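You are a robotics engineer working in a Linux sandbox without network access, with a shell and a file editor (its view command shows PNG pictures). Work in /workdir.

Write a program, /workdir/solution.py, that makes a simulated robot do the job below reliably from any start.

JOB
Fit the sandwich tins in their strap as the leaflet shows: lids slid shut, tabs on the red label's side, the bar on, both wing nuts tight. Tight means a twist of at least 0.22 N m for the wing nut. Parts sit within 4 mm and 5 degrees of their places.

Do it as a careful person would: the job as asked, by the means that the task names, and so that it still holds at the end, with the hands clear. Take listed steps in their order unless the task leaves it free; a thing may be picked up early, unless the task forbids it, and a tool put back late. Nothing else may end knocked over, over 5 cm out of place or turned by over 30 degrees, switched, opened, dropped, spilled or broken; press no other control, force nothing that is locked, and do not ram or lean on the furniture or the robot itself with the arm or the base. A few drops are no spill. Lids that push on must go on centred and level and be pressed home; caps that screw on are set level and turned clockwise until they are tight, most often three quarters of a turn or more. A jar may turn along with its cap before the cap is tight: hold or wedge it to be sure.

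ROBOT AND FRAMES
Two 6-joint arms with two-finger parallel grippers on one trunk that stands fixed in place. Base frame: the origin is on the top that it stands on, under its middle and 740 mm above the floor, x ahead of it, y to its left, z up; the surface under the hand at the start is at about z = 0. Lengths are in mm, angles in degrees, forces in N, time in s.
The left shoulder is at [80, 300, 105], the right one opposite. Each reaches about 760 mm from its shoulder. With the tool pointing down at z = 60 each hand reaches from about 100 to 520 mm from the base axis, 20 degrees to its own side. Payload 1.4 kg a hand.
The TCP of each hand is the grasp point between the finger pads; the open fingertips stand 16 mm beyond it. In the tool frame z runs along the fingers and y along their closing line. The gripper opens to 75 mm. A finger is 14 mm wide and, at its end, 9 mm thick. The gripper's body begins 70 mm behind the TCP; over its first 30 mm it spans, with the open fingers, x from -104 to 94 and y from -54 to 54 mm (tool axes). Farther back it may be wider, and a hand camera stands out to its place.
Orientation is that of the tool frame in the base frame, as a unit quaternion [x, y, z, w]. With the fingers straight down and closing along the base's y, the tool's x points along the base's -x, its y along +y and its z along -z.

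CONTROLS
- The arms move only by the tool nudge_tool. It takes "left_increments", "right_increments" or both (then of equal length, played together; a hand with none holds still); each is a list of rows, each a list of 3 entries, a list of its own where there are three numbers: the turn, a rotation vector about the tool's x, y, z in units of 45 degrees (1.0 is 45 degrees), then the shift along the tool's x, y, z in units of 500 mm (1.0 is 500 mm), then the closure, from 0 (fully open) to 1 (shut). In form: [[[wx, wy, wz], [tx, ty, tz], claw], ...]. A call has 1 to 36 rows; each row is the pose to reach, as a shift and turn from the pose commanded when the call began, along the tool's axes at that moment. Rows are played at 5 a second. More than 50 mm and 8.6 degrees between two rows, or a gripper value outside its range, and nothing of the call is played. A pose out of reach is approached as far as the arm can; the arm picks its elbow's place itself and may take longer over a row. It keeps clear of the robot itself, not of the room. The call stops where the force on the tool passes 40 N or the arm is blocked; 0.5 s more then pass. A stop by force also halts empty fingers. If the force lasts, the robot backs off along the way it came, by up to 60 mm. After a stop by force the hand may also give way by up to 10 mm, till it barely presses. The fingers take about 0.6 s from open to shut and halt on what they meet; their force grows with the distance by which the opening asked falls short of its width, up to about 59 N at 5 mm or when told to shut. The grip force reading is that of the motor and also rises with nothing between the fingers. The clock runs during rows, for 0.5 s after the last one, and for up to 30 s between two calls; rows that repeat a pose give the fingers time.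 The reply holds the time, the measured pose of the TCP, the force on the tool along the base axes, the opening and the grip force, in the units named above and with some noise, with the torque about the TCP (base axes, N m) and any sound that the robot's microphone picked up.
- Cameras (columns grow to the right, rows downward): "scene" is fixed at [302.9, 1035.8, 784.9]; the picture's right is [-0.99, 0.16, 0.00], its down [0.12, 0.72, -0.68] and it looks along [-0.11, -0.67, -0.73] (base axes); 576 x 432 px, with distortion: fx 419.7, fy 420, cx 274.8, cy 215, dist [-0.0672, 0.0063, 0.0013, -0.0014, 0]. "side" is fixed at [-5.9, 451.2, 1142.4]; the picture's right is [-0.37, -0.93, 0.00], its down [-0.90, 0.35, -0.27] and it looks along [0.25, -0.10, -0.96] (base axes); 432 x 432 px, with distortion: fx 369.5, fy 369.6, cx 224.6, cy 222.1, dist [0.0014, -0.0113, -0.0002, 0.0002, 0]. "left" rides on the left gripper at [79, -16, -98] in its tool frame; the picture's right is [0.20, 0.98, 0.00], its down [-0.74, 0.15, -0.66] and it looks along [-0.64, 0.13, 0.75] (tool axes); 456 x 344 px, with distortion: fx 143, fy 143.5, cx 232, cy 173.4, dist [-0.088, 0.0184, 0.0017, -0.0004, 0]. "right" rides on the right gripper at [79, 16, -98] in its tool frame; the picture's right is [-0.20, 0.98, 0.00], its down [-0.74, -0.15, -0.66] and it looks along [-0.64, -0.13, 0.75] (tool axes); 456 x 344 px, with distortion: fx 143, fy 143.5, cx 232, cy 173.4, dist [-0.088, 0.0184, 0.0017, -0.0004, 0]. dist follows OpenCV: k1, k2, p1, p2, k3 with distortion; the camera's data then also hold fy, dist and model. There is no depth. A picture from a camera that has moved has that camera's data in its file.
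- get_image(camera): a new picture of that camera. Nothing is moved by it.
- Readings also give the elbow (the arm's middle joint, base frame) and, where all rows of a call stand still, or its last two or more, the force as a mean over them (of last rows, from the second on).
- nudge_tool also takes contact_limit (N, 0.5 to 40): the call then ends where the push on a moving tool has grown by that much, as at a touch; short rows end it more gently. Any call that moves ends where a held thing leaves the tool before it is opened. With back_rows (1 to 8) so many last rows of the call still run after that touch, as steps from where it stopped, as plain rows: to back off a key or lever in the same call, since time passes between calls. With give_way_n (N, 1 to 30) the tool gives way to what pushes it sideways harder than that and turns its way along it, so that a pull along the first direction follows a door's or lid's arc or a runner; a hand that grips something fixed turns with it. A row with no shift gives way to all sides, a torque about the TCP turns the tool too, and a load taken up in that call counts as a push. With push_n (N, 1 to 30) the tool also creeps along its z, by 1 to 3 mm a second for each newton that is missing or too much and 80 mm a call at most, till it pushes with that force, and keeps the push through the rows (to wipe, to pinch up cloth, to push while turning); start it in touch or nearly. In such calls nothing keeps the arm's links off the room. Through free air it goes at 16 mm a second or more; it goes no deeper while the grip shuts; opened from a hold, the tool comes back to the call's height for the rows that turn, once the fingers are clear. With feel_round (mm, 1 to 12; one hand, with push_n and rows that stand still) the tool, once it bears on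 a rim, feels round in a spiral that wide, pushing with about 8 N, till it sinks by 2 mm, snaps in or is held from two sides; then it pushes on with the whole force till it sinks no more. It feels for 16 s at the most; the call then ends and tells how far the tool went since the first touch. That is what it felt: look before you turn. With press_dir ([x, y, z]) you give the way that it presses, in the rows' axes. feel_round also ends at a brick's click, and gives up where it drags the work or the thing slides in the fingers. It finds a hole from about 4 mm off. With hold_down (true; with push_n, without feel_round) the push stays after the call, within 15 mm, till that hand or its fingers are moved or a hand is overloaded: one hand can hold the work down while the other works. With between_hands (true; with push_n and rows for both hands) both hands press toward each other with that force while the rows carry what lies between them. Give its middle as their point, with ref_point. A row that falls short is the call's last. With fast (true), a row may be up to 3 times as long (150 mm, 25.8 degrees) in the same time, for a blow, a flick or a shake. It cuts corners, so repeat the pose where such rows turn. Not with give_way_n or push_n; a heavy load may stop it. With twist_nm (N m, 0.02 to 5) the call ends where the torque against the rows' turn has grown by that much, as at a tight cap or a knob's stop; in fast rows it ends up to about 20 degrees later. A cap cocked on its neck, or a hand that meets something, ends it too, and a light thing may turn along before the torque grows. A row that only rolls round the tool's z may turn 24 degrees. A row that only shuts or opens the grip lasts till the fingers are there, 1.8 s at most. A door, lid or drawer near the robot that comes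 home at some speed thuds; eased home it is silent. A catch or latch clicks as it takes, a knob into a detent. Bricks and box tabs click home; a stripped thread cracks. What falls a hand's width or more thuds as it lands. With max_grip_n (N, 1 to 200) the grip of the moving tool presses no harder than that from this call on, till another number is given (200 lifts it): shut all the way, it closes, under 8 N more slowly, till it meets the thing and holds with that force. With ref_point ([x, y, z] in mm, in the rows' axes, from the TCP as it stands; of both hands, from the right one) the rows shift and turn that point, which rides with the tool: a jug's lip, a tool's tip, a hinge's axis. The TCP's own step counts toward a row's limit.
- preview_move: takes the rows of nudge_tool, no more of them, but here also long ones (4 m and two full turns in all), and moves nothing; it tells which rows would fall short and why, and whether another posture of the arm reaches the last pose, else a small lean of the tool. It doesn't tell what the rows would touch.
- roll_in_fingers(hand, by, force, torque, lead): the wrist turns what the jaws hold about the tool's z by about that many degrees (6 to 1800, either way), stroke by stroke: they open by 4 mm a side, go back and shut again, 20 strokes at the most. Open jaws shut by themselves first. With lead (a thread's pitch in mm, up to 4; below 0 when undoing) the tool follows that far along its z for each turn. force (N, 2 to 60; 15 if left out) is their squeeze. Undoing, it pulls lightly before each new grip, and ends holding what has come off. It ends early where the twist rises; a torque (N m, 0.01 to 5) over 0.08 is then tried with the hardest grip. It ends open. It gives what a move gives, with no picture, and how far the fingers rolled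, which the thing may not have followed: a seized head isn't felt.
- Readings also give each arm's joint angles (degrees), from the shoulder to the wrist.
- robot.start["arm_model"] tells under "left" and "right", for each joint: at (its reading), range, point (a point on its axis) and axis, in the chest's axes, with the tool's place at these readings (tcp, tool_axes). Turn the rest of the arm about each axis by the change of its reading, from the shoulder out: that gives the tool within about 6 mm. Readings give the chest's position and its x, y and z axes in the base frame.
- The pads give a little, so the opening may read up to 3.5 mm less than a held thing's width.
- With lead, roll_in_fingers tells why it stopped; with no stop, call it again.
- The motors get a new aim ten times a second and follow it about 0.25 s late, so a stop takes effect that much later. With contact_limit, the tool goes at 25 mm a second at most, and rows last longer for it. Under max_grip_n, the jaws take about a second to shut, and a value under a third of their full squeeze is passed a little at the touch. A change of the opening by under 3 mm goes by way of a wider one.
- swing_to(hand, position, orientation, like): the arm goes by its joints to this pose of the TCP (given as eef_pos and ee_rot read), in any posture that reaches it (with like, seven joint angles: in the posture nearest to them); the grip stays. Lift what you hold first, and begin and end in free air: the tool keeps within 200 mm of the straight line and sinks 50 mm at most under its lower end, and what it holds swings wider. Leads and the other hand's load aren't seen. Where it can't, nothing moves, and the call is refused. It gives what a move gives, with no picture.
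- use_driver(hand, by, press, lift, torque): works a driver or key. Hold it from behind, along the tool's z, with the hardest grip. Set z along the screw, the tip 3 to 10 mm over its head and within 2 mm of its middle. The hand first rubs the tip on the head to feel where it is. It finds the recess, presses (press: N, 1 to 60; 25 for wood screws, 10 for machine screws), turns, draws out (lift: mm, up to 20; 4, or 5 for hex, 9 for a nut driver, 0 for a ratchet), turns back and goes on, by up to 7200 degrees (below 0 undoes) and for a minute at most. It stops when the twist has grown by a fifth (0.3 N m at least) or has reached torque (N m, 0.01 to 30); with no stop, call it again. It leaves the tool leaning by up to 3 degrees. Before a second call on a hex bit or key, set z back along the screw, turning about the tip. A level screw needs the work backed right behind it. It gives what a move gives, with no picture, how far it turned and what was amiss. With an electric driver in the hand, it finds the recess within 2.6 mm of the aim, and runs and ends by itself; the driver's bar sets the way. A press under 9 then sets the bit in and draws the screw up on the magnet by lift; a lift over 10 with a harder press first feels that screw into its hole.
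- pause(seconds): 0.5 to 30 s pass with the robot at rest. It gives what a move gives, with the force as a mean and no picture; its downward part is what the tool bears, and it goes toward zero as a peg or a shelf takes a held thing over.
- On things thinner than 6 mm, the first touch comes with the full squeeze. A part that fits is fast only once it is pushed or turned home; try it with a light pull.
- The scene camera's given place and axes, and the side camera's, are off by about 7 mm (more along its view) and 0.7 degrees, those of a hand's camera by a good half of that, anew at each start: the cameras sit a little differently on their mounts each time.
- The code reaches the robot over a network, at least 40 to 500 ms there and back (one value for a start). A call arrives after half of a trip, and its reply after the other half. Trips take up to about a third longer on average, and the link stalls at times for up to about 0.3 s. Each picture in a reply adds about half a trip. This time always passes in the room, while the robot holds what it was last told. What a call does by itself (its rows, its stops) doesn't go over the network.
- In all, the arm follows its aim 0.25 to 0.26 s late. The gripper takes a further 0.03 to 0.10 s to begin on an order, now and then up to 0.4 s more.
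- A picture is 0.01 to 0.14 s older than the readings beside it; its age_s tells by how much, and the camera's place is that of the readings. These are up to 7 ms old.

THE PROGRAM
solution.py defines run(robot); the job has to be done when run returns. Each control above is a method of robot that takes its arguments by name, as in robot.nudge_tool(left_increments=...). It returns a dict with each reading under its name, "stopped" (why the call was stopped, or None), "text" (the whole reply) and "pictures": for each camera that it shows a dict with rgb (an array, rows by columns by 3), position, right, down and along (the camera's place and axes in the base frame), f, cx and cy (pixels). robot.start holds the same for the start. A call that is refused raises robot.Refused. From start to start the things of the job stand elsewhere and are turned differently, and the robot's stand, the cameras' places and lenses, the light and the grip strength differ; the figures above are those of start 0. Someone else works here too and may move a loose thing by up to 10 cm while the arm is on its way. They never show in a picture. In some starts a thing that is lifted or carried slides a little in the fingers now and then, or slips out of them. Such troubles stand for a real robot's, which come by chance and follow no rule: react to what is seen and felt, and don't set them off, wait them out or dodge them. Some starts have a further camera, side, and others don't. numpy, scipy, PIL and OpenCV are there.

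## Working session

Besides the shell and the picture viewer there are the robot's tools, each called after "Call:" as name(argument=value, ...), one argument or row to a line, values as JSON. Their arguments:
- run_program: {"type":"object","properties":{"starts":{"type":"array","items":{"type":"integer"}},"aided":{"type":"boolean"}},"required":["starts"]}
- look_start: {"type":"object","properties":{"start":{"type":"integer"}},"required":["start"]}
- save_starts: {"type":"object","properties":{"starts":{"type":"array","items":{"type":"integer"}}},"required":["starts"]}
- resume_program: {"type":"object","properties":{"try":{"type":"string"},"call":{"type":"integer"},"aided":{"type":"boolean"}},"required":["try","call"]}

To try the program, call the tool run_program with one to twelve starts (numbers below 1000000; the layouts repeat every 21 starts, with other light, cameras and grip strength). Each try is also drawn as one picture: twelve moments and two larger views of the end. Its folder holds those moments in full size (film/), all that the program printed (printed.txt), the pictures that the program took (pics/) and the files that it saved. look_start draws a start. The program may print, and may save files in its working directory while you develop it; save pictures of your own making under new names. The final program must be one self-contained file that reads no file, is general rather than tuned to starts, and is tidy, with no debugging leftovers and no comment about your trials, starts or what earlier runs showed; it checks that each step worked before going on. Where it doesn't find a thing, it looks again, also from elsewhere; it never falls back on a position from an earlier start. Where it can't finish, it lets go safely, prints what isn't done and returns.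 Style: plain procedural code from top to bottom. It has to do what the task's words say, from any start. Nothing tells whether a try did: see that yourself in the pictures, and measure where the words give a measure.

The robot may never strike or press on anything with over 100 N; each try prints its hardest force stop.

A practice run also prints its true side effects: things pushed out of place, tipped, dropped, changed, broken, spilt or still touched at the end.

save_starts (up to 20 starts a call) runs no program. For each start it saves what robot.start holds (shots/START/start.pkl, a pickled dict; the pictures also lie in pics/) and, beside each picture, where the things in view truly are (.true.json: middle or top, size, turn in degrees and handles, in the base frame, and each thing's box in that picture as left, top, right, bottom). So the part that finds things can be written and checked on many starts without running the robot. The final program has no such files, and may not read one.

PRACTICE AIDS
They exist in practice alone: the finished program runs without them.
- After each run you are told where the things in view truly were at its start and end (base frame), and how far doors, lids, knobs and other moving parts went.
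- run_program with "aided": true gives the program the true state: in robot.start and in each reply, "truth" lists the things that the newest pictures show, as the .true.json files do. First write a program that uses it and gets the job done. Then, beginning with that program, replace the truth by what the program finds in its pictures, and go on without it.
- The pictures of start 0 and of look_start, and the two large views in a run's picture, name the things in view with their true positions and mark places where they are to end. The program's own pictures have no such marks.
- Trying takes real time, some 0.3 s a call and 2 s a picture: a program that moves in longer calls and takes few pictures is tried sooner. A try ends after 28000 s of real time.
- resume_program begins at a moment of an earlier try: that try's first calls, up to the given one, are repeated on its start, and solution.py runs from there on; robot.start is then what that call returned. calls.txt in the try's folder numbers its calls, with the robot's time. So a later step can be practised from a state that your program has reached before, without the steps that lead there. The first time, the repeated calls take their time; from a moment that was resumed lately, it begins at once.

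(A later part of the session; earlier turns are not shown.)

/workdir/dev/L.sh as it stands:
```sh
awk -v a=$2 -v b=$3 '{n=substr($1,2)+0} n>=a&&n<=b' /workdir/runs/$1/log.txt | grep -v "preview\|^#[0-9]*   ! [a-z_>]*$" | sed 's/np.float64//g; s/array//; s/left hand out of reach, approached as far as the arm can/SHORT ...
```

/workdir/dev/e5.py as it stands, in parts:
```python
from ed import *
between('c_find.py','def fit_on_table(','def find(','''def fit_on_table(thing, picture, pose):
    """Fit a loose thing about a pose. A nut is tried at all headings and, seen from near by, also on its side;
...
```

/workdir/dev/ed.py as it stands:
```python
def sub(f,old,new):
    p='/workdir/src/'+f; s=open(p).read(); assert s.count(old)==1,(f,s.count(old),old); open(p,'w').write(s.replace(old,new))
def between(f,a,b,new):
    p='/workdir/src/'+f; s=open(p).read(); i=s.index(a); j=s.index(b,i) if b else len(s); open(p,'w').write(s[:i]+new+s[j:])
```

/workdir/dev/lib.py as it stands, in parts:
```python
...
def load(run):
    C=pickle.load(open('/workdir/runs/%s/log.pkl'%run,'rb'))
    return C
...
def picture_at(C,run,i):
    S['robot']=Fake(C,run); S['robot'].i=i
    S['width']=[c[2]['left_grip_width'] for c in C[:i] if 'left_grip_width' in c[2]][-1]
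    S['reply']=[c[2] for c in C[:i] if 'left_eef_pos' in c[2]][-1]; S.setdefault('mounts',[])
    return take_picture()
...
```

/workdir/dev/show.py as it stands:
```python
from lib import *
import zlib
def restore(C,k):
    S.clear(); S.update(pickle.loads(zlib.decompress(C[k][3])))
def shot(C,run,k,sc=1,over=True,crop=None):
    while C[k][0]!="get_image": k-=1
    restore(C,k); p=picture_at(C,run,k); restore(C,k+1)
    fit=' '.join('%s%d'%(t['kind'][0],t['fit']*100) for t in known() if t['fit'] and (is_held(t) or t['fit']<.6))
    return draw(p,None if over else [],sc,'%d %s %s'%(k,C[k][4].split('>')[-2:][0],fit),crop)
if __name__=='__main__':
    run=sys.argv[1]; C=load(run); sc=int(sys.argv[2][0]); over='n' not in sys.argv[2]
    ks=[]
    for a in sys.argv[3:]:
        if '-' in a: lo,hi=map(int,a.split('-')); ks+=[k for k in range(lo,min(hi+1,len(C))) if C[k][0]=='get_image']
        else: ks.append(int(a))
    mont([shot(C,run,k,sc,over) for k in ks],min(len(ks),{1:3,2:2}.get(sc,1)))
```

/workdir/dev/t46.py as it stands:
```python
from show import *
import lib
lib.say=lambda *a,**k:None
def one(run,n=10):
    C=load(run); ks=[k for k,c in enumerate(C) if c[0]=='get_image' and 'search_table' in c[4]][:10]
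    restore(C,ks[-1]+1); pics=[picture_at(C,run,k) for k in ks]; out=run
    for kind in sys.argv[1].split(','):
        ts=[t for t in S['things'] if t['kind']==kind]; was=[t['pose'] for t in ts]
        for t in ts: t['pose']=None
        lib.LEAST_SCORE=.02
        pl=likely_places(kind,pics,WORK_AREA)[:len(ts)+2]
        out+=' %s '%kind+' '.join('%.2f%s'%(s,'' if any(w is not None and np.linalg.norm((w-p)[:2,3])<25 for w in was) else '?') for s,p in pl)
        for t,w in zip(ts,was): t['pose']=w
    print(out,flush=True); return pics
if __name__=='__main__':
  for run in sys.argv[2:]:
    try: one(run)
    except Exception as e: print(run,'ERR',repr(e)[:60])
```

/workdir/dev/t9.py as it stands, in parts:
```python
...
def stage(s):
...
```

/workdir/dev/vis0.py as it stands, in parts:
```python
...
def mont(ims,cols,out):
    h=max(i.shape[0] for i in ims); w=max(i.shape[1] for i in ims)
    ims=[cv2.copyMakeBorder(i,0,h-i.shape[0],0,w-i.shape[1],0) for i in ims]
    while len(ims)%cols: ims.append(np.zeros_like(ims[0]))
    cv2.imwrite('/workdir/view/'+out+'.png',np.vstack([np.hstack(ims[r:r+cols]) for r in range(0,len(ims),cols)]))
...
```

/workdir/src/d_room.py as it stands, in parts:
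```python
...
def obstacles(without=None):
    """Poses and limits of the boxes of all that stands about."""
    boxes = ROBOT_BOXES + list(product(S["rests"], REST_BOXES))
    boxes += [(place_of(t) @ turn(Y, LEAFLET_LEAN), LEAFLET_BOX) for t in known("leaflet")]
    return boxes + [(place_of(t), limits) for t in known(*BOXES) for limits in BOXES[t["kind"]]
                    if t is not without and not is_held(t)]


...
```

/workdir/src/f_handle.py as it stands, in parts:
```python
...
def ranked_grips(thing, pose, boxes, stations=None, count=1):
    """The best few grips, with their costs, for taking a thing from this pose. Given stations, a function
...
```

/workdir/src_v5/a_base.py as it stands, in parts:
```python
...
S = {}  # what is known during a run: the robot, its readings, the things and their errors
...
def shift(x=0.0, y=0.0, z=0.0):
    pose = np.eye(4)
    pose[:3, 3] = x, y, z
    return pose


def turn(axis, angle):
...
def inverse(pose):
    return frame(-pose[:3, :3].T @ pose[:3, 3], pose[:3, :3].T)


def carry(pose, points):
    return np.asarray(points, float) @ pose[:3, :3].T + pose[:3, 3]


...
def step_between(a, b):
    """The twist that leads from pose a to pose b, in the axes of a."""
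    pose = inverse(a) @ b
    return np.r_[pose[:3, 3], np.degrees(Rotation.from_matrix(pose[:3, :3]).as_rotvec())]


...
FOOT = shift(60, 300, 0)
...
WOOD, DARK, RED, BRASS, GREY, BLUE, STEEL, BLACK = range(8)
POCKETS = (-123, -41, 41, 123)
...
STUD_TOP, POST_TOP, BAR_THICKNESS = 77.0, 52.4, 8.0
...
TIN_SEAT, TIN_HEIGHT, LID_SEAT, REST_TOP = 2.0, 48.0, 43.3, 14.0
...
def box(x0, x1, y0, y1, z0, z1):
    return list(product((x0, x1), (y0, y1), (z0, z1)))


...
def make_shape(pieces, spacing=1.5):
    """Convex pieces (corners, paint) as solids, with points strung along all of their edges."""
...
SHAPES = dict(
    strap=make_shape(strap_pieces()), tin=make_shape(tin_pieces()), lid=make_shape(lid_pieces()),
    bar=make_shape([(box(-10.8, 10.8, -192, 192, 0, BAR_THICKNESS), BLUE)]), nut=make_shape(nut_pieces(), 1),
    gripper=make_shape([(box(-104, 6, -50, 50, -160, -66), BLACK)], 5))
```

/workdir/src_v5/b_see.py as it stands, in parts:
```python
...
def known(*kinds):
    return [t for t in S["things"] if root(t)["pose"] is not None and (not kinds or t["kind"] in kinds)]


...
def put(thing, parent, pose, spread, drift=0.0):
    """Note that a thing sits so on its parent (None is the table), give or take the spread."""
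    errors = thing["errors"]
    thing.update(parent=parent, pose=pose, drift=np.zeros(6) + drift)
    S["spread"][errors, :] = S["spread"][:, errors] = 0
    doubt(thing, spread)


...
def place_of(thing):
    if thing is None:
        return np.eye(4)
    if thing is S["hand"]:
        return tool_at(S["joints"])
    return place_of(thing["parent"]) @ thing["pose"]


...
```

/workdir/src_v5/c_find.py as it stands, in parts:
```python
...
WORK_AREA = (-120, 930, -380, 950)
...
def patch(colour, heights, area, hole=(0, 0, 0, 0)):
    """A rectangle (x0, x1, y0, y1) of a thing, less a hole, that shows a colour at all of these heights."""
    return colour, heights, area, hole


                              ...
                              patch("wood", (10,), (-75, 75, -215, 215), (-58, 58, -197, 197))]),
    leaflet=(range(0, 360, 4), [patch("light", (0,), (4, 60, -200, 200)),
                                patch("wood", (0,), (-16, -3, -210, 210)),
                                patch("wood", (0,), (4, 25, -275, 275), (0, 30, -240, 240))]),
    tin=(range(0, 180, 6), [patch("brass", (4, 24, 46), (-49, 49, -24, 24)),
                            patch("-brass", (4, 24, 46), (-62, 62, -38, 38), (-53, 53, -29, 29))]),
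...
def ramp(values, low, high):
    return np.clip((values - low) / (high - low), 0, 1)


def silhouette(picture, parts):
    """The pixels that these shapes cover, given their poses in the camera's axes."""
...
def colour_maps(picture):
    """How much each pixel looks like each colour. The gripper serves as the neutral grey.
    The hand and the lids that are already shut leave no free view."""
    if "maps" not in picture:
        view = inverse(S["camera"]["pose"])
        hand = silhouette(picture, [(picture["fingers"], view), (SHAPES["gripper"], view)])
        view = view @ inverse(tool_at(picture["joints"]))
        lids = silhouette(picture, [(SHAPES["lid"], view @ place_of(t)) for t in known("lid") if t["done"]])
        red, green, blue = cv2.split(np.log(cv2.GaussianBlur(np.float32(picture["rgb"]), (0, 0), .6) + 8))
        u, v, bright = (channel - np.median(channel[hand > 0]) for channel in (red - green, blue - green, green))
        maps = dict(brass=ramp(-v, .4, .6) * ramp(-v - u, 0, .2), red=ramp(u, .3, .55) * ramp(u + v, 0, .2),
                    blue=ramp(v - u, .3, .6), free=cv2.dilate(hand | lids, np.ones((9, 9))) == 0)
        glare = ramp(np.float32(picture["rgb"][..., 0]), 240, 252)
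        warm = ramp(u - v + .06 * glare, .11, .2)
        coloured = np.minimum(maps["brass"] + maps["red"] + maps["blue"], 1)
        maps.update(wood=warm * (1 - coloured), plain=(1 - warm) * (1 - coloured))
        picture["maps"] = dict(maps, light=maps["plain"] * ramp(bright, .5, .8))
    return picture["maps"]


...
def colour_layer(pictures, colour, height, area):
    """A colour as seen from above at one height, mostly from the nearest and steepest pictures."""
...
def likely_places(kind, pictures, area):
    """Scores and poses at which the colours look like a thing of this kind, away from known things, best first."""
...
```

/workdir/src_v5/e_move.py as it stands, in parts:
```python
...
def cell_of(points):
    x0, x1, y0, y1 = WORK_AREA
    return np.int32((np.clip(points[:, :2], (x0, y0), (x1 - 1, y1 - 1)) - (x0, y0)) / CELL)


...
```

View /workdir/view/a.png

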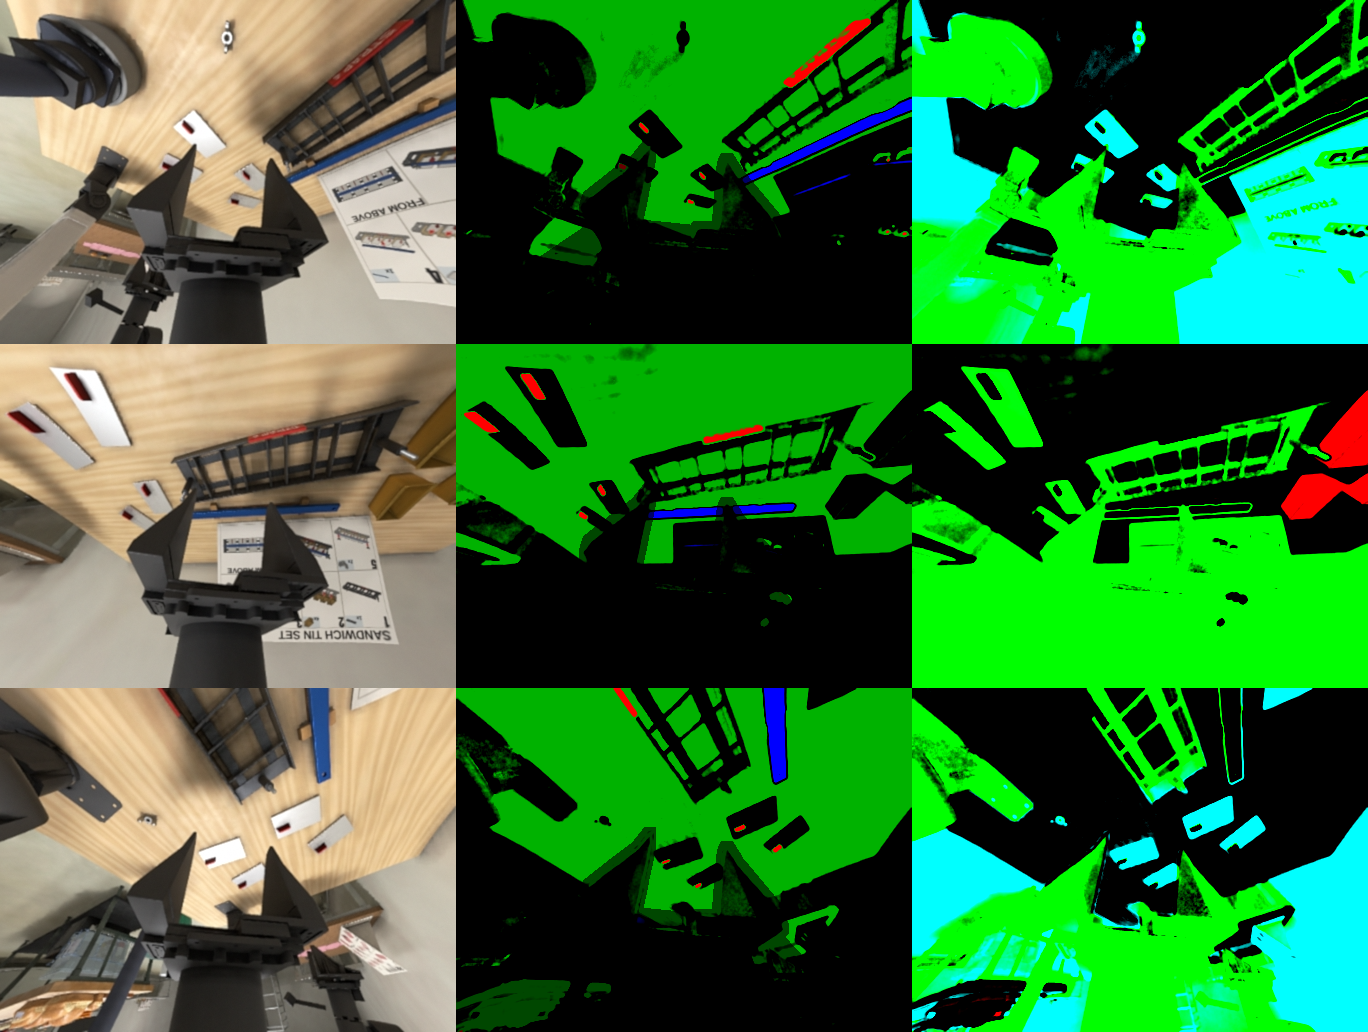

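```bash
cd /workdir/dev; export OMP_NUM_THREADS=1; cat > t48.py <<'E'
from t46 import *
run=sys.argv[2]; pics=one(run)
for p in pics:
    view=inverse(S['camera']['pose']); hand=silhouette(p,[(p['fingers'],view),(SHAPES['gripper'],view)])
    print(hand.mean().round(2),np.median(p['rgb'][hand>0],axis=0),colour_maps(p)['free'].mean().round(2),colour_maps(p)['light'].mean().round(2),p['joints'],p['age_s'])
A=(130,600,-220,120)
ims=[np.uint8(255*np.dstack([0*l,l,r])) for l,r in [(colour_layer(ps,'wood',5,A),colour_layer(ps,'red',16,A)) for ps in [pics]+[[pics[i]] for i in (0,1,2,7,8,9)]]]
mont([cv2.resize(i,None,fx=3,fy=3) for i in ims],4)
E
python t48.py lid 038_start153
```

```text
038_start153 lid 0.17? 0.15? 0.13? 0.13? 0.12? 0.11?
0.26 [76. 73. 66.] 0.71 0.26 [54.98 -3.32 96.   82.31 90.06  0.  ] 0.086
0.26 [158. 150. 138.] 0.71 0.0 [20.   -3.04 96.29 81.84 90.17  0.37] 0.087
0.26 [139. 133. 122.] 0.71 0.0 [-15.31  -3.71  96.66  81.83  90.19  -0.15] 0.099
0.26 [157. 149. 134.] 0.71 0.0 [-49.74  -2.78  95.64  82.38  90.26   0.23] 0.101
0.26 [120. 115. 107.] 0.71 0.0 [-84.82  -3.55  96.49  82.    90.25   0.05] 0.102
0.26 [137. 126. 112.] 0.71 0.0 [-80.14  -3.3   97.64  80.81  91.05 -80.15] 0.089
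0.26 [147. 140. 129.] 0.71 0.0 [-45.21  -3.36  97.11  81.21  90.57 -80.81] 0.101
0.26 [94. 90. 81.] 0.71 0.2 [-10.44  -3.35  97.82  80.91  90.75 -80.24] 0.103
0.26 [87. 84. 78.] 0.71 0.3 [ 19.92  -3.71  97.26  81.53  90.84 -80.51] 0.081
0.26 [52. 50. 46.] 0.71 0.23 [ 49.38  -2.79  96.82  81.13  90.82 -80.29] 0.093
```

View /workdir/view/a.png

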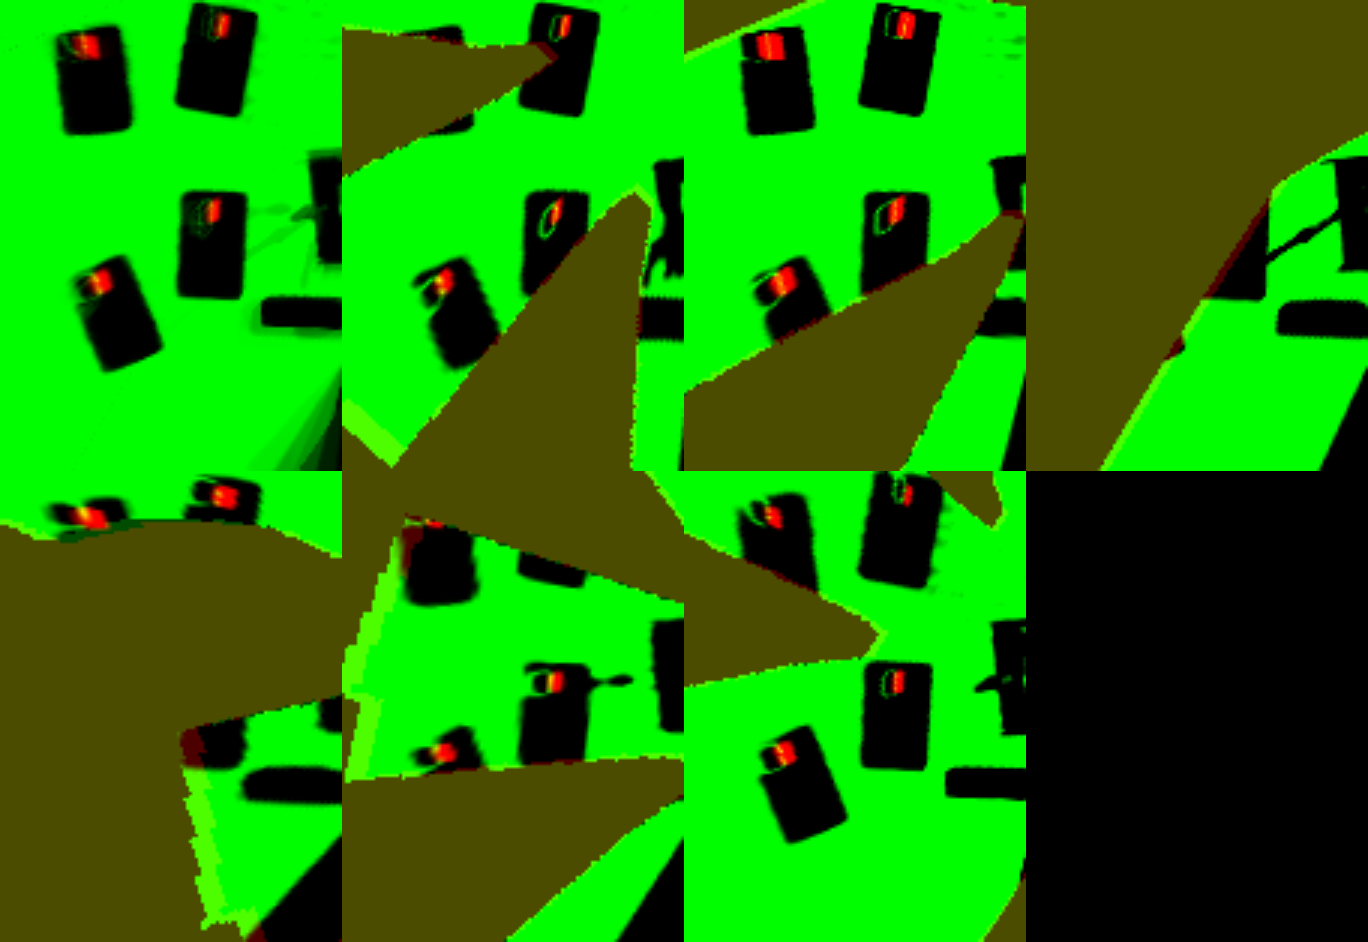

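```bash
cd /workdir/dev; export OMP_NUM_THREADS=1; cat > t49.py <<'E'
from show import *
def one(run):
    C=load(run); ks=[k for k,c in enumerate(C) if c[0]=='get_image'][2::9][:14]; out=[]
    for k in ks:
        restore(C,k); p=picture_at(C,run,k); view=inverse(S['camera']['pose'])
        hand=silhouette(p,[(p['fingers'],view),(SHAPES['gripper'],view)])>0; fing=silhouette(p,[(p['fingers'],view)])>0
        core=silhouette(p,[(make_shape([(box(-60,0,-22,22,-125,-70),BLACK)],5),view)])>0
        r,g,b=cv2.split(np.log(cv2.GaussianBlur(np.float32(p['rgb']),(0,0),.6)+8))
        dark=hand&(g<np.percentile(g[hand],40))
        out.append([[np.median(c[m]) for c in (r-b,g)] for m in (hand,dark,fing,core)])
    o=np.array(out); print(run,*['%s w %.2f±%.3f g %.2f±%.2f'%(n,o[:,i,0].mean(),o[:,i,0].std(),o[:,i,1].mean(),o[:,i,1].std()) for i,n in enumerate('HDFC')],sep=' | ',flush=True)
    return p,hand,fing,core
ims=[]
for run in sys.argv[1:]:
    p,h,f,c=one(run); im=p['rgb'][...,::-1].copy()
    for m,col in ((h,(0,255,0)),(f,(0,0,255)),(c,(255,0,0))): cv2.drawContours(im,cv2.findContours(np.uint8(m),cv2.RETR_LIST,cv2.CHAIN_APPROX_NONE)[0],-1,col,1)
    ims.append(im)
mont(ims[-6:],3)
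E
python t49.py $(grep "038" /tmp/runs.txt)
```

```text
038_start142 | H w 0.11±0.015 g 4.36±0.12 | D w 0.13±0.052 g 3.92±0.13 | F w 0.15±0.054 g 4.04±0.13 | C w 0.08±0.042 g 4.01±0.14
038_start143 | H w -0.09±0.018 g 4.52±0.17 | D w -0.06±0.079 g 3.94±0.14 | F w -0.04±0.074 g 4.03±0.13 | C w -0.11±0.076 g 3.99±0.16
038_start144 | H w -0.01±0.011 g 4.45±0.17 | D w -0.01±0.033 g 3.88±0.12 | F w 0.01±0.034 g 3.96±0.12 | C w -0.05±0.027 g 3.95±0.12
038_start145 | H w 0.02±0.012 g 4.34±0.11 | D w 0.03±0.045 g 4.02±0.14 | F w 0.05±0.045 g 4.14±0.12 | C w -0.01±0.034 g 4.10±0.15
038_start146 | H w -0.04±0.017 g 4.70±0.24 | D w -0.05±0.032 g 4.00±0.11 | F w -0.02±0.036 g 4.06±0.11 | C w -0.08±0.026 g 4.06±0.12
038_start147 | H w -0.04±0.004 g 4.28±0.18 | D w -0.03±0.058 g 3.72±0.10 | F w -0.00±0.053 g 3.81±0.09 | C w -0.06±0.052 g 3.79±0.11
038_start148 | H w -0.01±0.012 g 4.36±0.10 | D w -0.03±0.020 g 3.94±0.09 | F w -0.01±0.026 g 4.02±0.07 | C w -0.06±0.020 g 4.01±0.10
038_start149 | H w 0.04±0.009 g 4.46±0.18 | D w 0.05±0.044 g 3.90±0.10 | F w 0.07±0.044 g 3.97±0.08 | C w 0.01±0.038 g 3.97±0.12
038_start150 | H w 0.02±0.010 g 4.47±0.25 | D w 0.02±0.032 g 3.81±0.12 | F w 0.05±0.037 g 3.89±0.10 | C w -0.01±0.025 g 3.87±0.13
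038_start151 | H w 0.15±0.013 g 4.18±0.08 | D w 0.16±0.033 g 3.87±0.10 | F w 0.17±0.039 g 4.00±0.08 | C w 0.11±0.026 g 3.92±0.11
038_start152 | H w -0.02±0.009 g 4.44±0.17 | D w -0.00±0.049 g 3.91±0.09 | F w 0.02±0.047 g 4.01±0.08 | C w -0.05±0.046 g 3.97±0.11
038_start153 | H w 0.12±0.006 g 4.54±0.45 | D w 0.13±0.011 g 3.77±0.06 | F w 0.18±0.011 g 3.88±0.04 | C w 0.10±0.017 g 3.79±0.06
```

View /workdir/view/a.png

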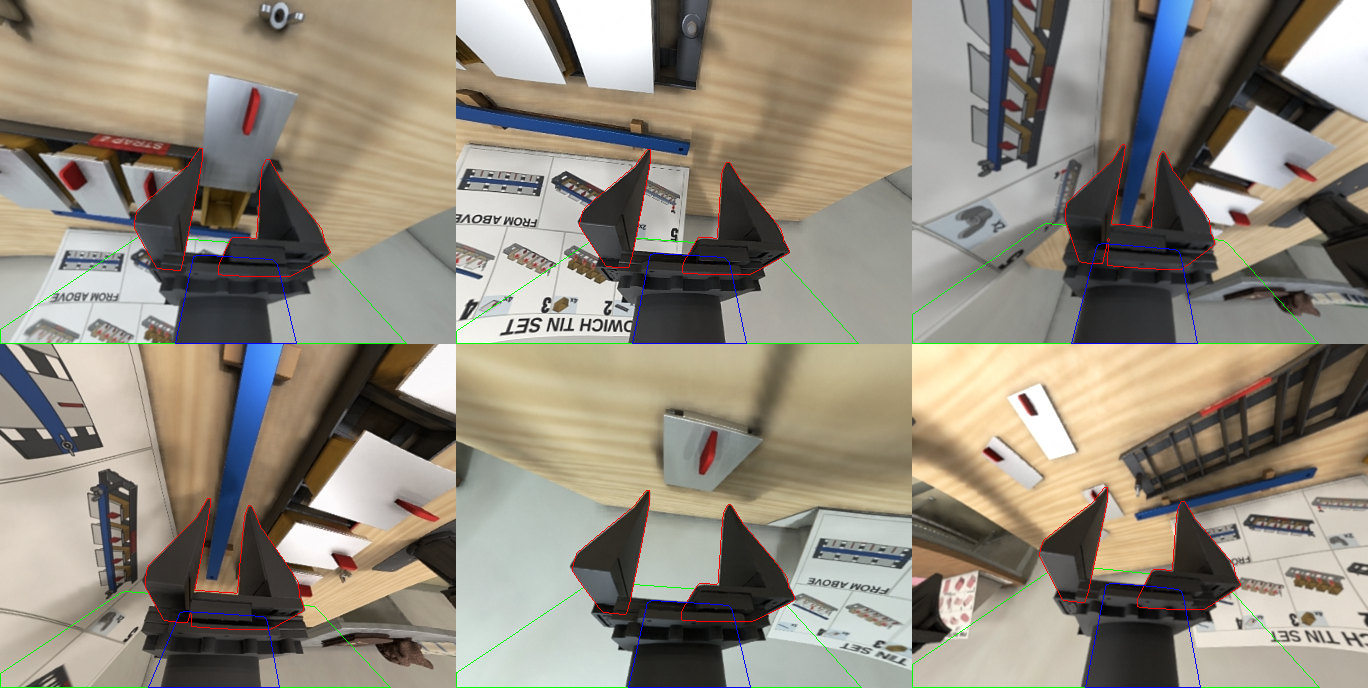

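```bash
cd /workdir/dev; export OMP_NUM_THREADS=1; python - <<'E'
from ed import *
sub('c_find.py','''    """How much each pixel looks like each colour. The gripper serves as the neutral grey.
    The hand and the lids that are already shut leave no free view."""''','''    """How much each pixel looks like each colour. The gripper serves as the neutral hue, its fingers as black.
    The hand and the lids that are already shut leave no free view."""''')
sub('c_find.py','''        hand = silhouette(picture, [(picture["fingers"], view), (SHAPES["gripper"], view)])
''','''        fingers = silhouette(picture, [(picture["fingers"], view)])
        hand = fingers | silhouette(picture, [(SHAPES["gripper"], view)])
''')
sub('c_find.py','''        u, v, bright = (channel - np.median(channel[hand > 0]) for channel in (red - green, blue - green, green))
''','''        u, v = (channel - np.median(channel[hand > 0]) for channel in (red - green, blue - green))
''')
sub('c_find.py','ramp(bright, .5, .8))','ramp(green - np.median(green[fingers > 0]), .45, .75))')
E
sed -i "s/    restore(C,ks\[-1\]+1); pics=\[picture_at(C,run,k) for k in ks\]; out=run/    restore(C,ks[-1]+1); pics=[picture_at(C,run,k) for k in ks]; out=run\n    if os.environ.get('FIRST'):\n        for t in S['things'][2:]: t['pose']=None/" t46.py
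FIRST=1 python t46.py leaflet $(grep "038\|024\|022\|037" /tmp/runs.txt) | sed 's/_start/ /' | paste - - 
```

```text
022 115 leaflet 0.96 0.58 0.49?	022 117 leaflet 0.94 0.60? 0.46?
022 119 leaflet 0.93 0.56 0.49?	022 121 leaflet 0.95 0.57 0.46?
022 122 leaflet 0.94 0.47? 0.46?	022 123 leaflet 0.98 0.48? 0.43?
022 124 leaflet 0.94 0.65 0.48?	022 125 leaflet 0.84 0.57 0.47?
024 126 leaflet 0.87 0.46? 0.44?	024 127 leaflet 0.90 0.60 0.50?
024 128 leaflet 0.94 0.58 0.46?	024 129 leaflet 0.85 0.57? 0.50?
024 130 leaflet 0.84 0.56 0.48?	024 131 leaflet 0.92 0.59 0.47?
024 132 leaflet 0.74 0.52? 0.48?	024 133 leaflet 0.96 0.52 0.47?
024 135 leaflet 0.70 0.53? 0.49?	024 137 leaflet 0.83 0.66? 0.46?
024 139 leaflet 0.98 0.68 0.47?	024 141 leaflet 0.97 0.61 0.48?
037 10 leaflet 0.95 0.55 0.49?	037 2 leaflet 0.98 0.61 0.48?
037 5 leaflet 0.93 0.61 0.47?	037 8 leaflet 0.94 0.46? 0.46?
038 142 leaflet 0.95 0.59 0.46?	038 143 leaflet 0.96 0.47? 0.42?
038 144 leaflet 0.97 0.48? 0.43?	038 145 leaflet 0.95 0.61 0.48?
038 146 leaflet 0.83? 0.55? 0.46?	038 147 leaflet 0.87 0.47? 0.44?
038 148 leaflet 0.89 0.55 0.48?	038 149 leaflet 0.96 0.57 0.46?
038 150 leaflet 0.82 0.60? 0.47?	038 151 leaflet 0.84 0.48? 0.47?
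038 152 leaflet 0.91 0.57 0.46?	038 153 leaflet 0.75? 0.49 0.48?
```

```bash
cd /workdir/dev; export OMP_NUM_THREADS=1; cat > t50.py <<'E'
from show import *
import lib,json
lib.say=lambda *a,**k:None
ims=[]
for run in sys.argv[1:]:
    C=load(run); ks=[k for k,c in enumerate(C) if c[0]=='get_image' and 'search_table' in c[4]][:10]
    restore(C,ks[-1]+1); pics=[picture_at(C,run,k) for k in ks]
    for t in S['things'][1:]: t['pose']=None
    pl=likely_places('leaflet',pics,WORK_AREA)[:3]
    T=json.load(open(glob.glob('/workdir/shots/%d/pics/*scene.true.json'%(int(run.split('start')[1])%21))[0])); T=T if isinstance(T,list) else T['things']
    g=lambda n:[shift(*t['centre'][:2])@turn(Z,t['yaw']+90) for t in T if t['name']==n]
    true=g('tin strap leaflet'); 
    print(run,*['%.2f %s'%(s,step_between(inverse(g('tin strap')[0])@true[0],inverse(place_of(S['strap']))@p)[[0,1,5]].round() if true else '') for s,p in pl],flush=True)
    im=np.uint8(255*np.dstack([colour_layer(pics,c,0,WORK_AREA) for c in ('light','wood','blue')]))
    for (s,p),col in zip(pl,((0,0,255),(0,255,255),(255,255,255))): cv2.polylines(im,[cell_of(carry(p,[(60,-200,0),(0,-200,0),(0,200,0),(60,200,0)]))[:,::-1].copy()],False,col)
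    ims.append(im)
mont(ims[:9],3)
E
python t50.py 024_start135 038_start153 024_start132 024_start137 038_start146 038_start150 024_start139 022_start124 022_start117
```

```text
024_start135 0.70 [-91. -21.   1.] 0.53 [-119.  630.   89.] 0.49 [-386.  629.   89.]
038_start153 0.75 [-93. -12.  -1.] 0.49 [-255. -323.  -89.] 0.48 [-209.  547.   91.]
024_start132 0.74 [-94. -14.  -1.] 0.52 [-139.  552.   91.] 0.48 [-256. -322.  -89.]
024_start137 0.83 [-97.  16.   3.] 0.66 [-217. -311.  -81.] 0.46 [-700.   -6. -177.]
038_start146 0.83 [-94.   8.  -1.] 0.55 [-115.   10.   -1.] 0.46 [-299. -361.   87.]
038_start150 0.82 [-93. -21.   1.] 0.60 [ -21. -271.   41.] 0.47 [-124.  726.   89.]
024_start139 0.98 [-92. -10.  -0.] 0.68 [-112.  -21.   -0.] 0.47 [-188. -332.   92.]
022_start124 0.94 [-95.  12.   2.] 0.65 [-116.   14.   -2.] 0.48 [ -91. -243.    6.]
022_start117 0.94 [-98.   4.  -0.] 0.60 [-119.   20.    4.] 0.46 [ -77. -247.   12.]
```

View /workdir/view/a.png

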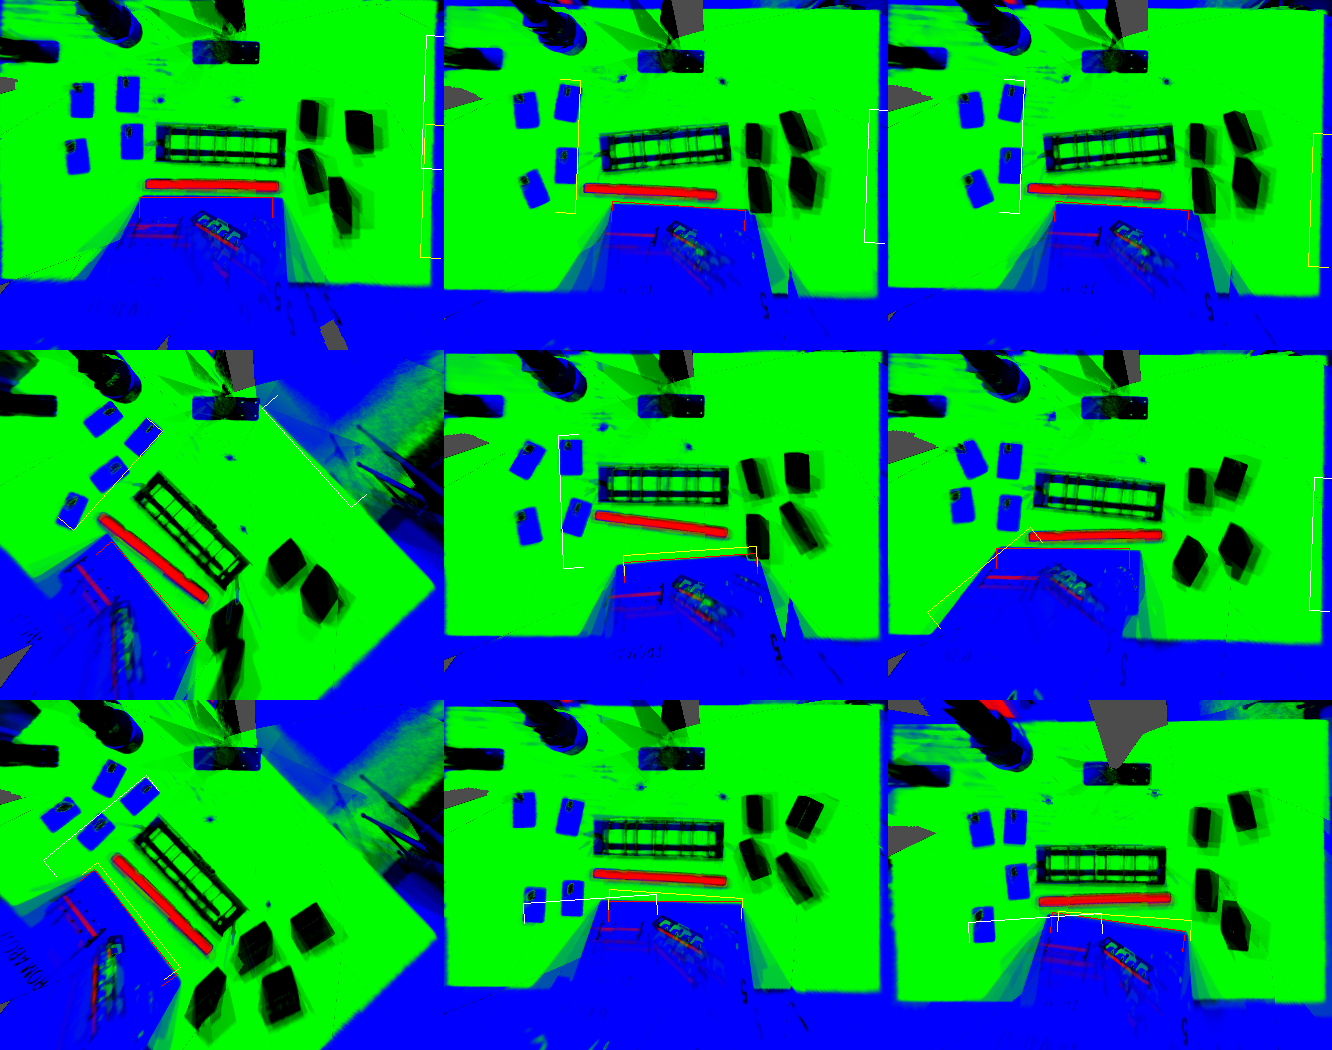

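```bash
cd /workdir/dev; export OMP_NUM_THREADS=1; python - <<'E'
from ed import *
between('c_find.py','    leaflet=(range(0, 360, 4)','    tin=(range','''    leaflet=(range(0, 360, 3), [patch("light", (0,), (4, 120, -210, 210)),
                                patch("wood", (0,), (-16, -3, -210, 210)),
                                patch("-light", (0,), (3, 21, -260, 260), (0, 30, -222, 222))]),
''')
E
python t50.py $(grep "038\|024\|022" /tmp/runs.txt) | cut -c5-80
```

```text
start115 0.89 [-95.  -2.  -0.] 0.71 [-115.   18.   -0.] 0.48 [ -42. -254.   
start117 0.84 [-100.   -5.    2.] 0.70 [-120.  -14.    8.] 0.49 [-47. 277. -
start119 0.91 [-96.  -2.   0.] 0.63 [-116.   11.    0.] 0.54 [ -38. -270.   
start121 0.88 [-93.   0.  -1.] 0.72 [-114.   -0.   -7.] 0.54 [ -31. -264.   
start122 0.88 [-95.   1.  -1.] 0.55 [ -38. -258.   44.] 0.53 [-116.   14.   
start123 0.84 [-93.   2.  -1.] 0.61 [-113.   21.   -4.] 0.54 [ -44. -260.   
start124 0.88 [-98.   3.  -1.] 0.74 [-119.   -1.   -1.] 0.58 [ -12. -276.   
start125 0.88 [-97. -27.   1.] 0.75 [-118.  -25.   -2.] 0.58 [-139.  -23.   
start126 0.78 [-94.  -7.  -1.] 0.52 [ -42. -266.   38.] 0.49 [-155.   33.   
start127 0.79 [-94.  -4.  -1.] 0.63 [-115.    1.   -7.] 0.58 [ -49. -260.   
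start128 0.89 [-96.   1.  -2.] 0.61 [-117.   -8.   -5.] 0.58 [ -23. -285.   
start129 0.76 [-93.  -3.  -2.] 0.73 [ -17. -277.   43.] 0.69 [147. 492.   1.
start130 0.87 [-94.  -2.  -0.] 0.66 [-114.    7.   -6.] 0.53 [ -50. -260.   
start131 0.90 [-99.  -3.  -1.] 0.64 [-119.    5.   -4.] 0.55 [ -44. -291.   
start132 0.78 [-91.  -5.  -0.] 0.59 [-31. 247. -39.] 0.54 [-151.  -17.   -0.
start133 0.86 [-95.   1.  -2.] 0.53 [-114.   21.   -2.] 0.53 [ -40. -262.   
start135 0.62 [-145.  -13.    1.] 0.57 [ -27. -284.   40.] 0.50 [ -36. -305.
start137 0.86 [-97.   1.   3.] 0.69 [-117.   -9.    9.] 0.66 [-493.  522.   
start139 0.92 [-97.   8.  -2.] 0.78 [-117.    2.    1.] 0.67 [-516.  573.   
start141 0.92 [-96.   0.  -1.] 0.69 [-116.   18.   -1.] 0.64 [-493.  681.   
start142 0.88 [-95.  -0.  -1.] 0.68 [-116.   -1.   -7.] 0.53 [ -31. -265.   
start143 0.89 [-96.   3.  -1.] 0.57 [ -39. -259.   44.] 0.54 [-117.   13.   
start144 0.85 [-94.  -1.  -1.] 0.58 [-113.   18.   -7.] 0.55 [ -41. -266.   
start145 0.87 [-97.   0.  -1.] 0.74 [-118.   -4.   -1.] 0.60 [  -8. -284.   
start146 0.86 [-98. -28.   1.] 0.74 [-118.  -23.   -5.] 0.57 [-140.  -24.   
start147 0.80 [-94.  -7.  -1.] 0.53 [ -44. -260.   38.] 0.50 [-155.   33.   
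start148 0.78 [-94.  -6.  -1.] 0.63 [-115.   -2.   -7.] 0.59 [ -49. -262.   
start149 0.87 [-97.   4.  -2.] 0.58 [-118.   -9.   -5.] 0.56 [ -22. -283.   
start150 0.76 [-94.  -3.  -2.] 0.74 [ -15. -283.   43.] 0.71 [149. 498.   1.
start151 0.88 [-94.  -3.  -0.] 0.67 [-114.    5.   -6.] 0.54 [ -53. -255.   
start152 0.90 [-96.  -6.  -1.] 0.70 [-116.    3.   -4.] 0.54 [ -58. -259.   
start153 0.79 [-93.  -6.  -0.] 0.58 [-33. 247. -39.] 0.55 [-149.  -17.   -0.
```

```bash
cd /workdir/dev; export OMP_NUM_THREADS=1; python - <<'E'
from ed import *
between('c_find.py','    leaflet=(range(0, 360, 3)','    tin=(range','''    leaflet=(range(0, 360, 4), [patch("light", (0,), (4, 50, y - 70, y + 70)) for y in (-140, 0, 140)]
             + [patch("-light", (0,), (4, 20, y - 18, y + 18)) for y in (-255, 255)]
             + [patch("wood", (0,), (-14, -3, -210, 210))]),
''')
E
time python t50.py $(grep "038\|024\|022" /tmp/runs.txt) | cut -c10-80
```

```text
115 0.94 [-95.  -2.   1.] 0.20 [-116.   12.    1.]
117 0.90 [-98.  -2.  -0.] 0.19 [-118.   -7.    4.]
119 0.96 [-93.  -9.   1.] 0.25 [-114.    5.    1.] 0.12 [-143.  607.   
121 0.91 [-93.  -3.  -2.] 0.20 [-113.  -15.   -2.]
122 0.96 [-95.  10.  -1.] 0.14 [   1. -244.   31.] 0.14 [-116.   11.   
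123 0.98 [-94.  -1.   0.] 0.17 [-114.   12.    4.] 0.14 [-118. -201.  -
124 0.90 [-95.   9.   2.] 0.24 [ -88. -243.    6.] 0.19 [-116.    8.   
125 0.88 [-93. -16.  -1.] 0.23 [-113.   -2.   -1.] 0.14 [-391.  588.   
126 0.87 [-94. -10.   0.] 0.13 [-115.    3.    0.]
127 0.89 [-94.  -7.  -0.] 0.18 [-114.    7.   -0.] 0.17 [-131.  660.   
128 0.97 [-93.  -7.   1.] 0.20 [-114.   -8.   -3.]
129 0.89 [-93. -15.   1.] 0.24 [  65. -353.   49.] 0.17 [-150.  731.   
130 0.88 [-92. -14.   2.] 0.22 [-113.   -9.   -2.]
131 0.96 [-96.  -7.   1.] 0.18 [-116.  -22.   -3.] 0.14 [-113.  630.   
132 0.82 [-94.  -8.  -1.] 0.19 [-139.  561.   91.] 0.15 [-436.  549.   
133 0.96 [-92.  -5.  -1.] 0.20 [-112.    8.   -1.] 0.12 [ 82. 264. -65.
135 0.72 [-91. -15.   1.] 0.21 [-416.  640.   89.] 0.20 [-119.  636.   
137 0.76 [-93.   2.   3.] 0.31 [-211. -313.  -81.] 0.18 [-112.  -22.   
139 0.97 [-92.   5.  -0.] 0.25 [-112.   -6.   -0.] 0.16 [-945.   29.  -
141 0.94 [-92.   0.  -1.] 0.22 [-112.   19.   -1.] 0.17 [-960.  165. -1
142 0.90 [-93.   6.  -2.] 0.20 [-113.   -7.   -2.]
143 0.95 [-96.  12.  -1.] 0.15 [   0. -242.   31.] 0.14 [-117.   10.   
144 0.97 [-94.  -4.   0.] 0.17 [-114.    9.    4.] 0.12 [-118. -201.  -
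145 0.88 [-95.   6.   2.] 0.24 [ -88. -246.    6.] 0.20 [-116.    9.   
146 0.89 [-94. -16.  -1.] 0.21 [-113.   -2.   -1.] 0.14 [-392.  585.   
147 0.88 [-94. -10.   0.] 0.14 [-115.    3.    0.] 0.12 [-667.   62.  1
148 0.88 [-95.  -9.   0.] 0.19 [-115.    4.    0.] 0.16 [-384.  684.   
149 0.97 [-94.  -8.   1.] 0.17 [-115.   -9.   -3.]
150 0.85 [-94. -15.   1.] 0.27 [  62. -341.   45.] 0.16 [161. 478.   1.
151 0.89 [-94.  -6.   2.] 0.18 [-114.  -22.   -2.]
152 0.96 [-94. -12.   1.] 0.23 [-114.   -7.   -3.] 0.13 [-676.   94.  1
153 0.82 [-93.  -6.  -1.] 0.15 [-213.  556.   91.]
real	6m34.865s
user	6m29.807s
sys	0m6.388s
```

```bash
cd /workdir/dev; export OMP_NUM_THREADS=1; bash L.sh 038_start149 425 470; echo; bash L.sh 038_start152 465 500; cat > t51.py <<'E'
from t9 import *
stage(int(sys.argv[1])); st=S['strap']
for t,p in zip(known('tin'),POCKETS): put(t,st,shift(0,p,2),np.zeros(6))
for t,p in zip(known('lid'),known('tin')): put(t,p,shift(z=LID_SEAT),np.zeros(6))
put(known('bar')[0],st,shift(z=POST_TOP),np.zeros(6)); n=known('nut')[0]
for o in known('nut')[1:]: o['pose']=None
for r in (80,90,100,110,120,135,150,170):
    line='%3d'%r
    for az in (-80,-60,-40,-20,0,20,40,60,80):
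        line+=' '
        for h in range(0,180,30):
            put(n,None,FOOT@turn(Z,az)@shift(r)@turn(Z,h),np.zeros(6)); g=ranked_grips(n,n['pose'],obstacles(without=n))
            line+='x' if not g else str(min(9,int(g[0][0]//20)))
    print(line,flush=True)
E
python t51.py 5
```

```text
#425 regrip 35 92.62 [  -0.1 -179.9   61.9    0.1   -0.1 -126.7] 0.77
#431 regrip 35 90.03 [  -0.1 -179.8   61.6   -0.    -0.1 -129.3] 0.76
#437 regrip 35 90.52 [  -0.1 -179.9   61.2    0.    -0.  -128.8] 0.78
#440   ! fit_nut>tighten_nut stopped in row 20 (left hand): the torque grew by the amount asked
#446 wring -19.91 60.1 [ 0. 13. 14. 22. 22. 25. 34.]
#449 tight True 12 [  -0.1 -180.    60.8    0.     0.1  -72.6] 0.76
#449 NO PLAN nut [ 134.7  344.9    0.    -0.    -0.  -178.9]
#455 FALLEN nut [(0.45), (0.32), (0.32), (0.1)] [139.2 350.7   0.    0.    0.  -39.3]

#466   ! fit_nut>tighten_nut stopped in row 20 (left hand): the torque grew by the amount asked
#472 wring -20.83 50.9 [ 0. 13. 16. 20. 22. 25. 34.]
#475 tight True 12 [   0.  -180.1   60.6    0.     0.2  -74.6] 0.74
#475 NO PLAN nut [121.2 401.5   0.    0.    0.   11.6]
#481 FALLEN nut [(0.81), (0.82), (0.32), (0.34)] [121.7 401.8   0.    0.    0.   10.8]
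#481 plan nut 119 [(118, 3.8, 90, True)]
#484 nut lies? 1.33 1.09 0.62 [0. 0. 1.]
#491 grip nut [ 0.4  0.1  0.5 -0.1  0.1  0. ] 0.55 [0.0, -1.1, 1.5]
#494 held 2.5 [-0.2 -0.  -0.   0.2 -0.2  1.6] 0.69
#494 carry nut 7 26 [19, 16, 16, 17]
#498   ! set_down>press stopped in row
 80 xxx444 xx4445 x945xx x96xxx xxxxxx xxxx54 xxx645 xx5445 x94445
 90 xxx443 xx4443 x54553 x55xxx xxxx53 xxxx53 xxx543 xx5443 x54443
100 112333 111331 444654 447x54 45xx54 3x1x31 311431 142333 142333
110 112332 120321 331731 331x32 332x32 240x31 210421 122332 122331
120 112222 110211 110311 112312 112321 130311 110311 112222 112221
135 110101 110001 110001 110001 113011 110001 110001 110001 110111
150 100001 000001 110001 110001 210x11 111101 100001 000001 000001
170 100001 000000 110001 220521 x34x42 323542 100001 000000 000000
```

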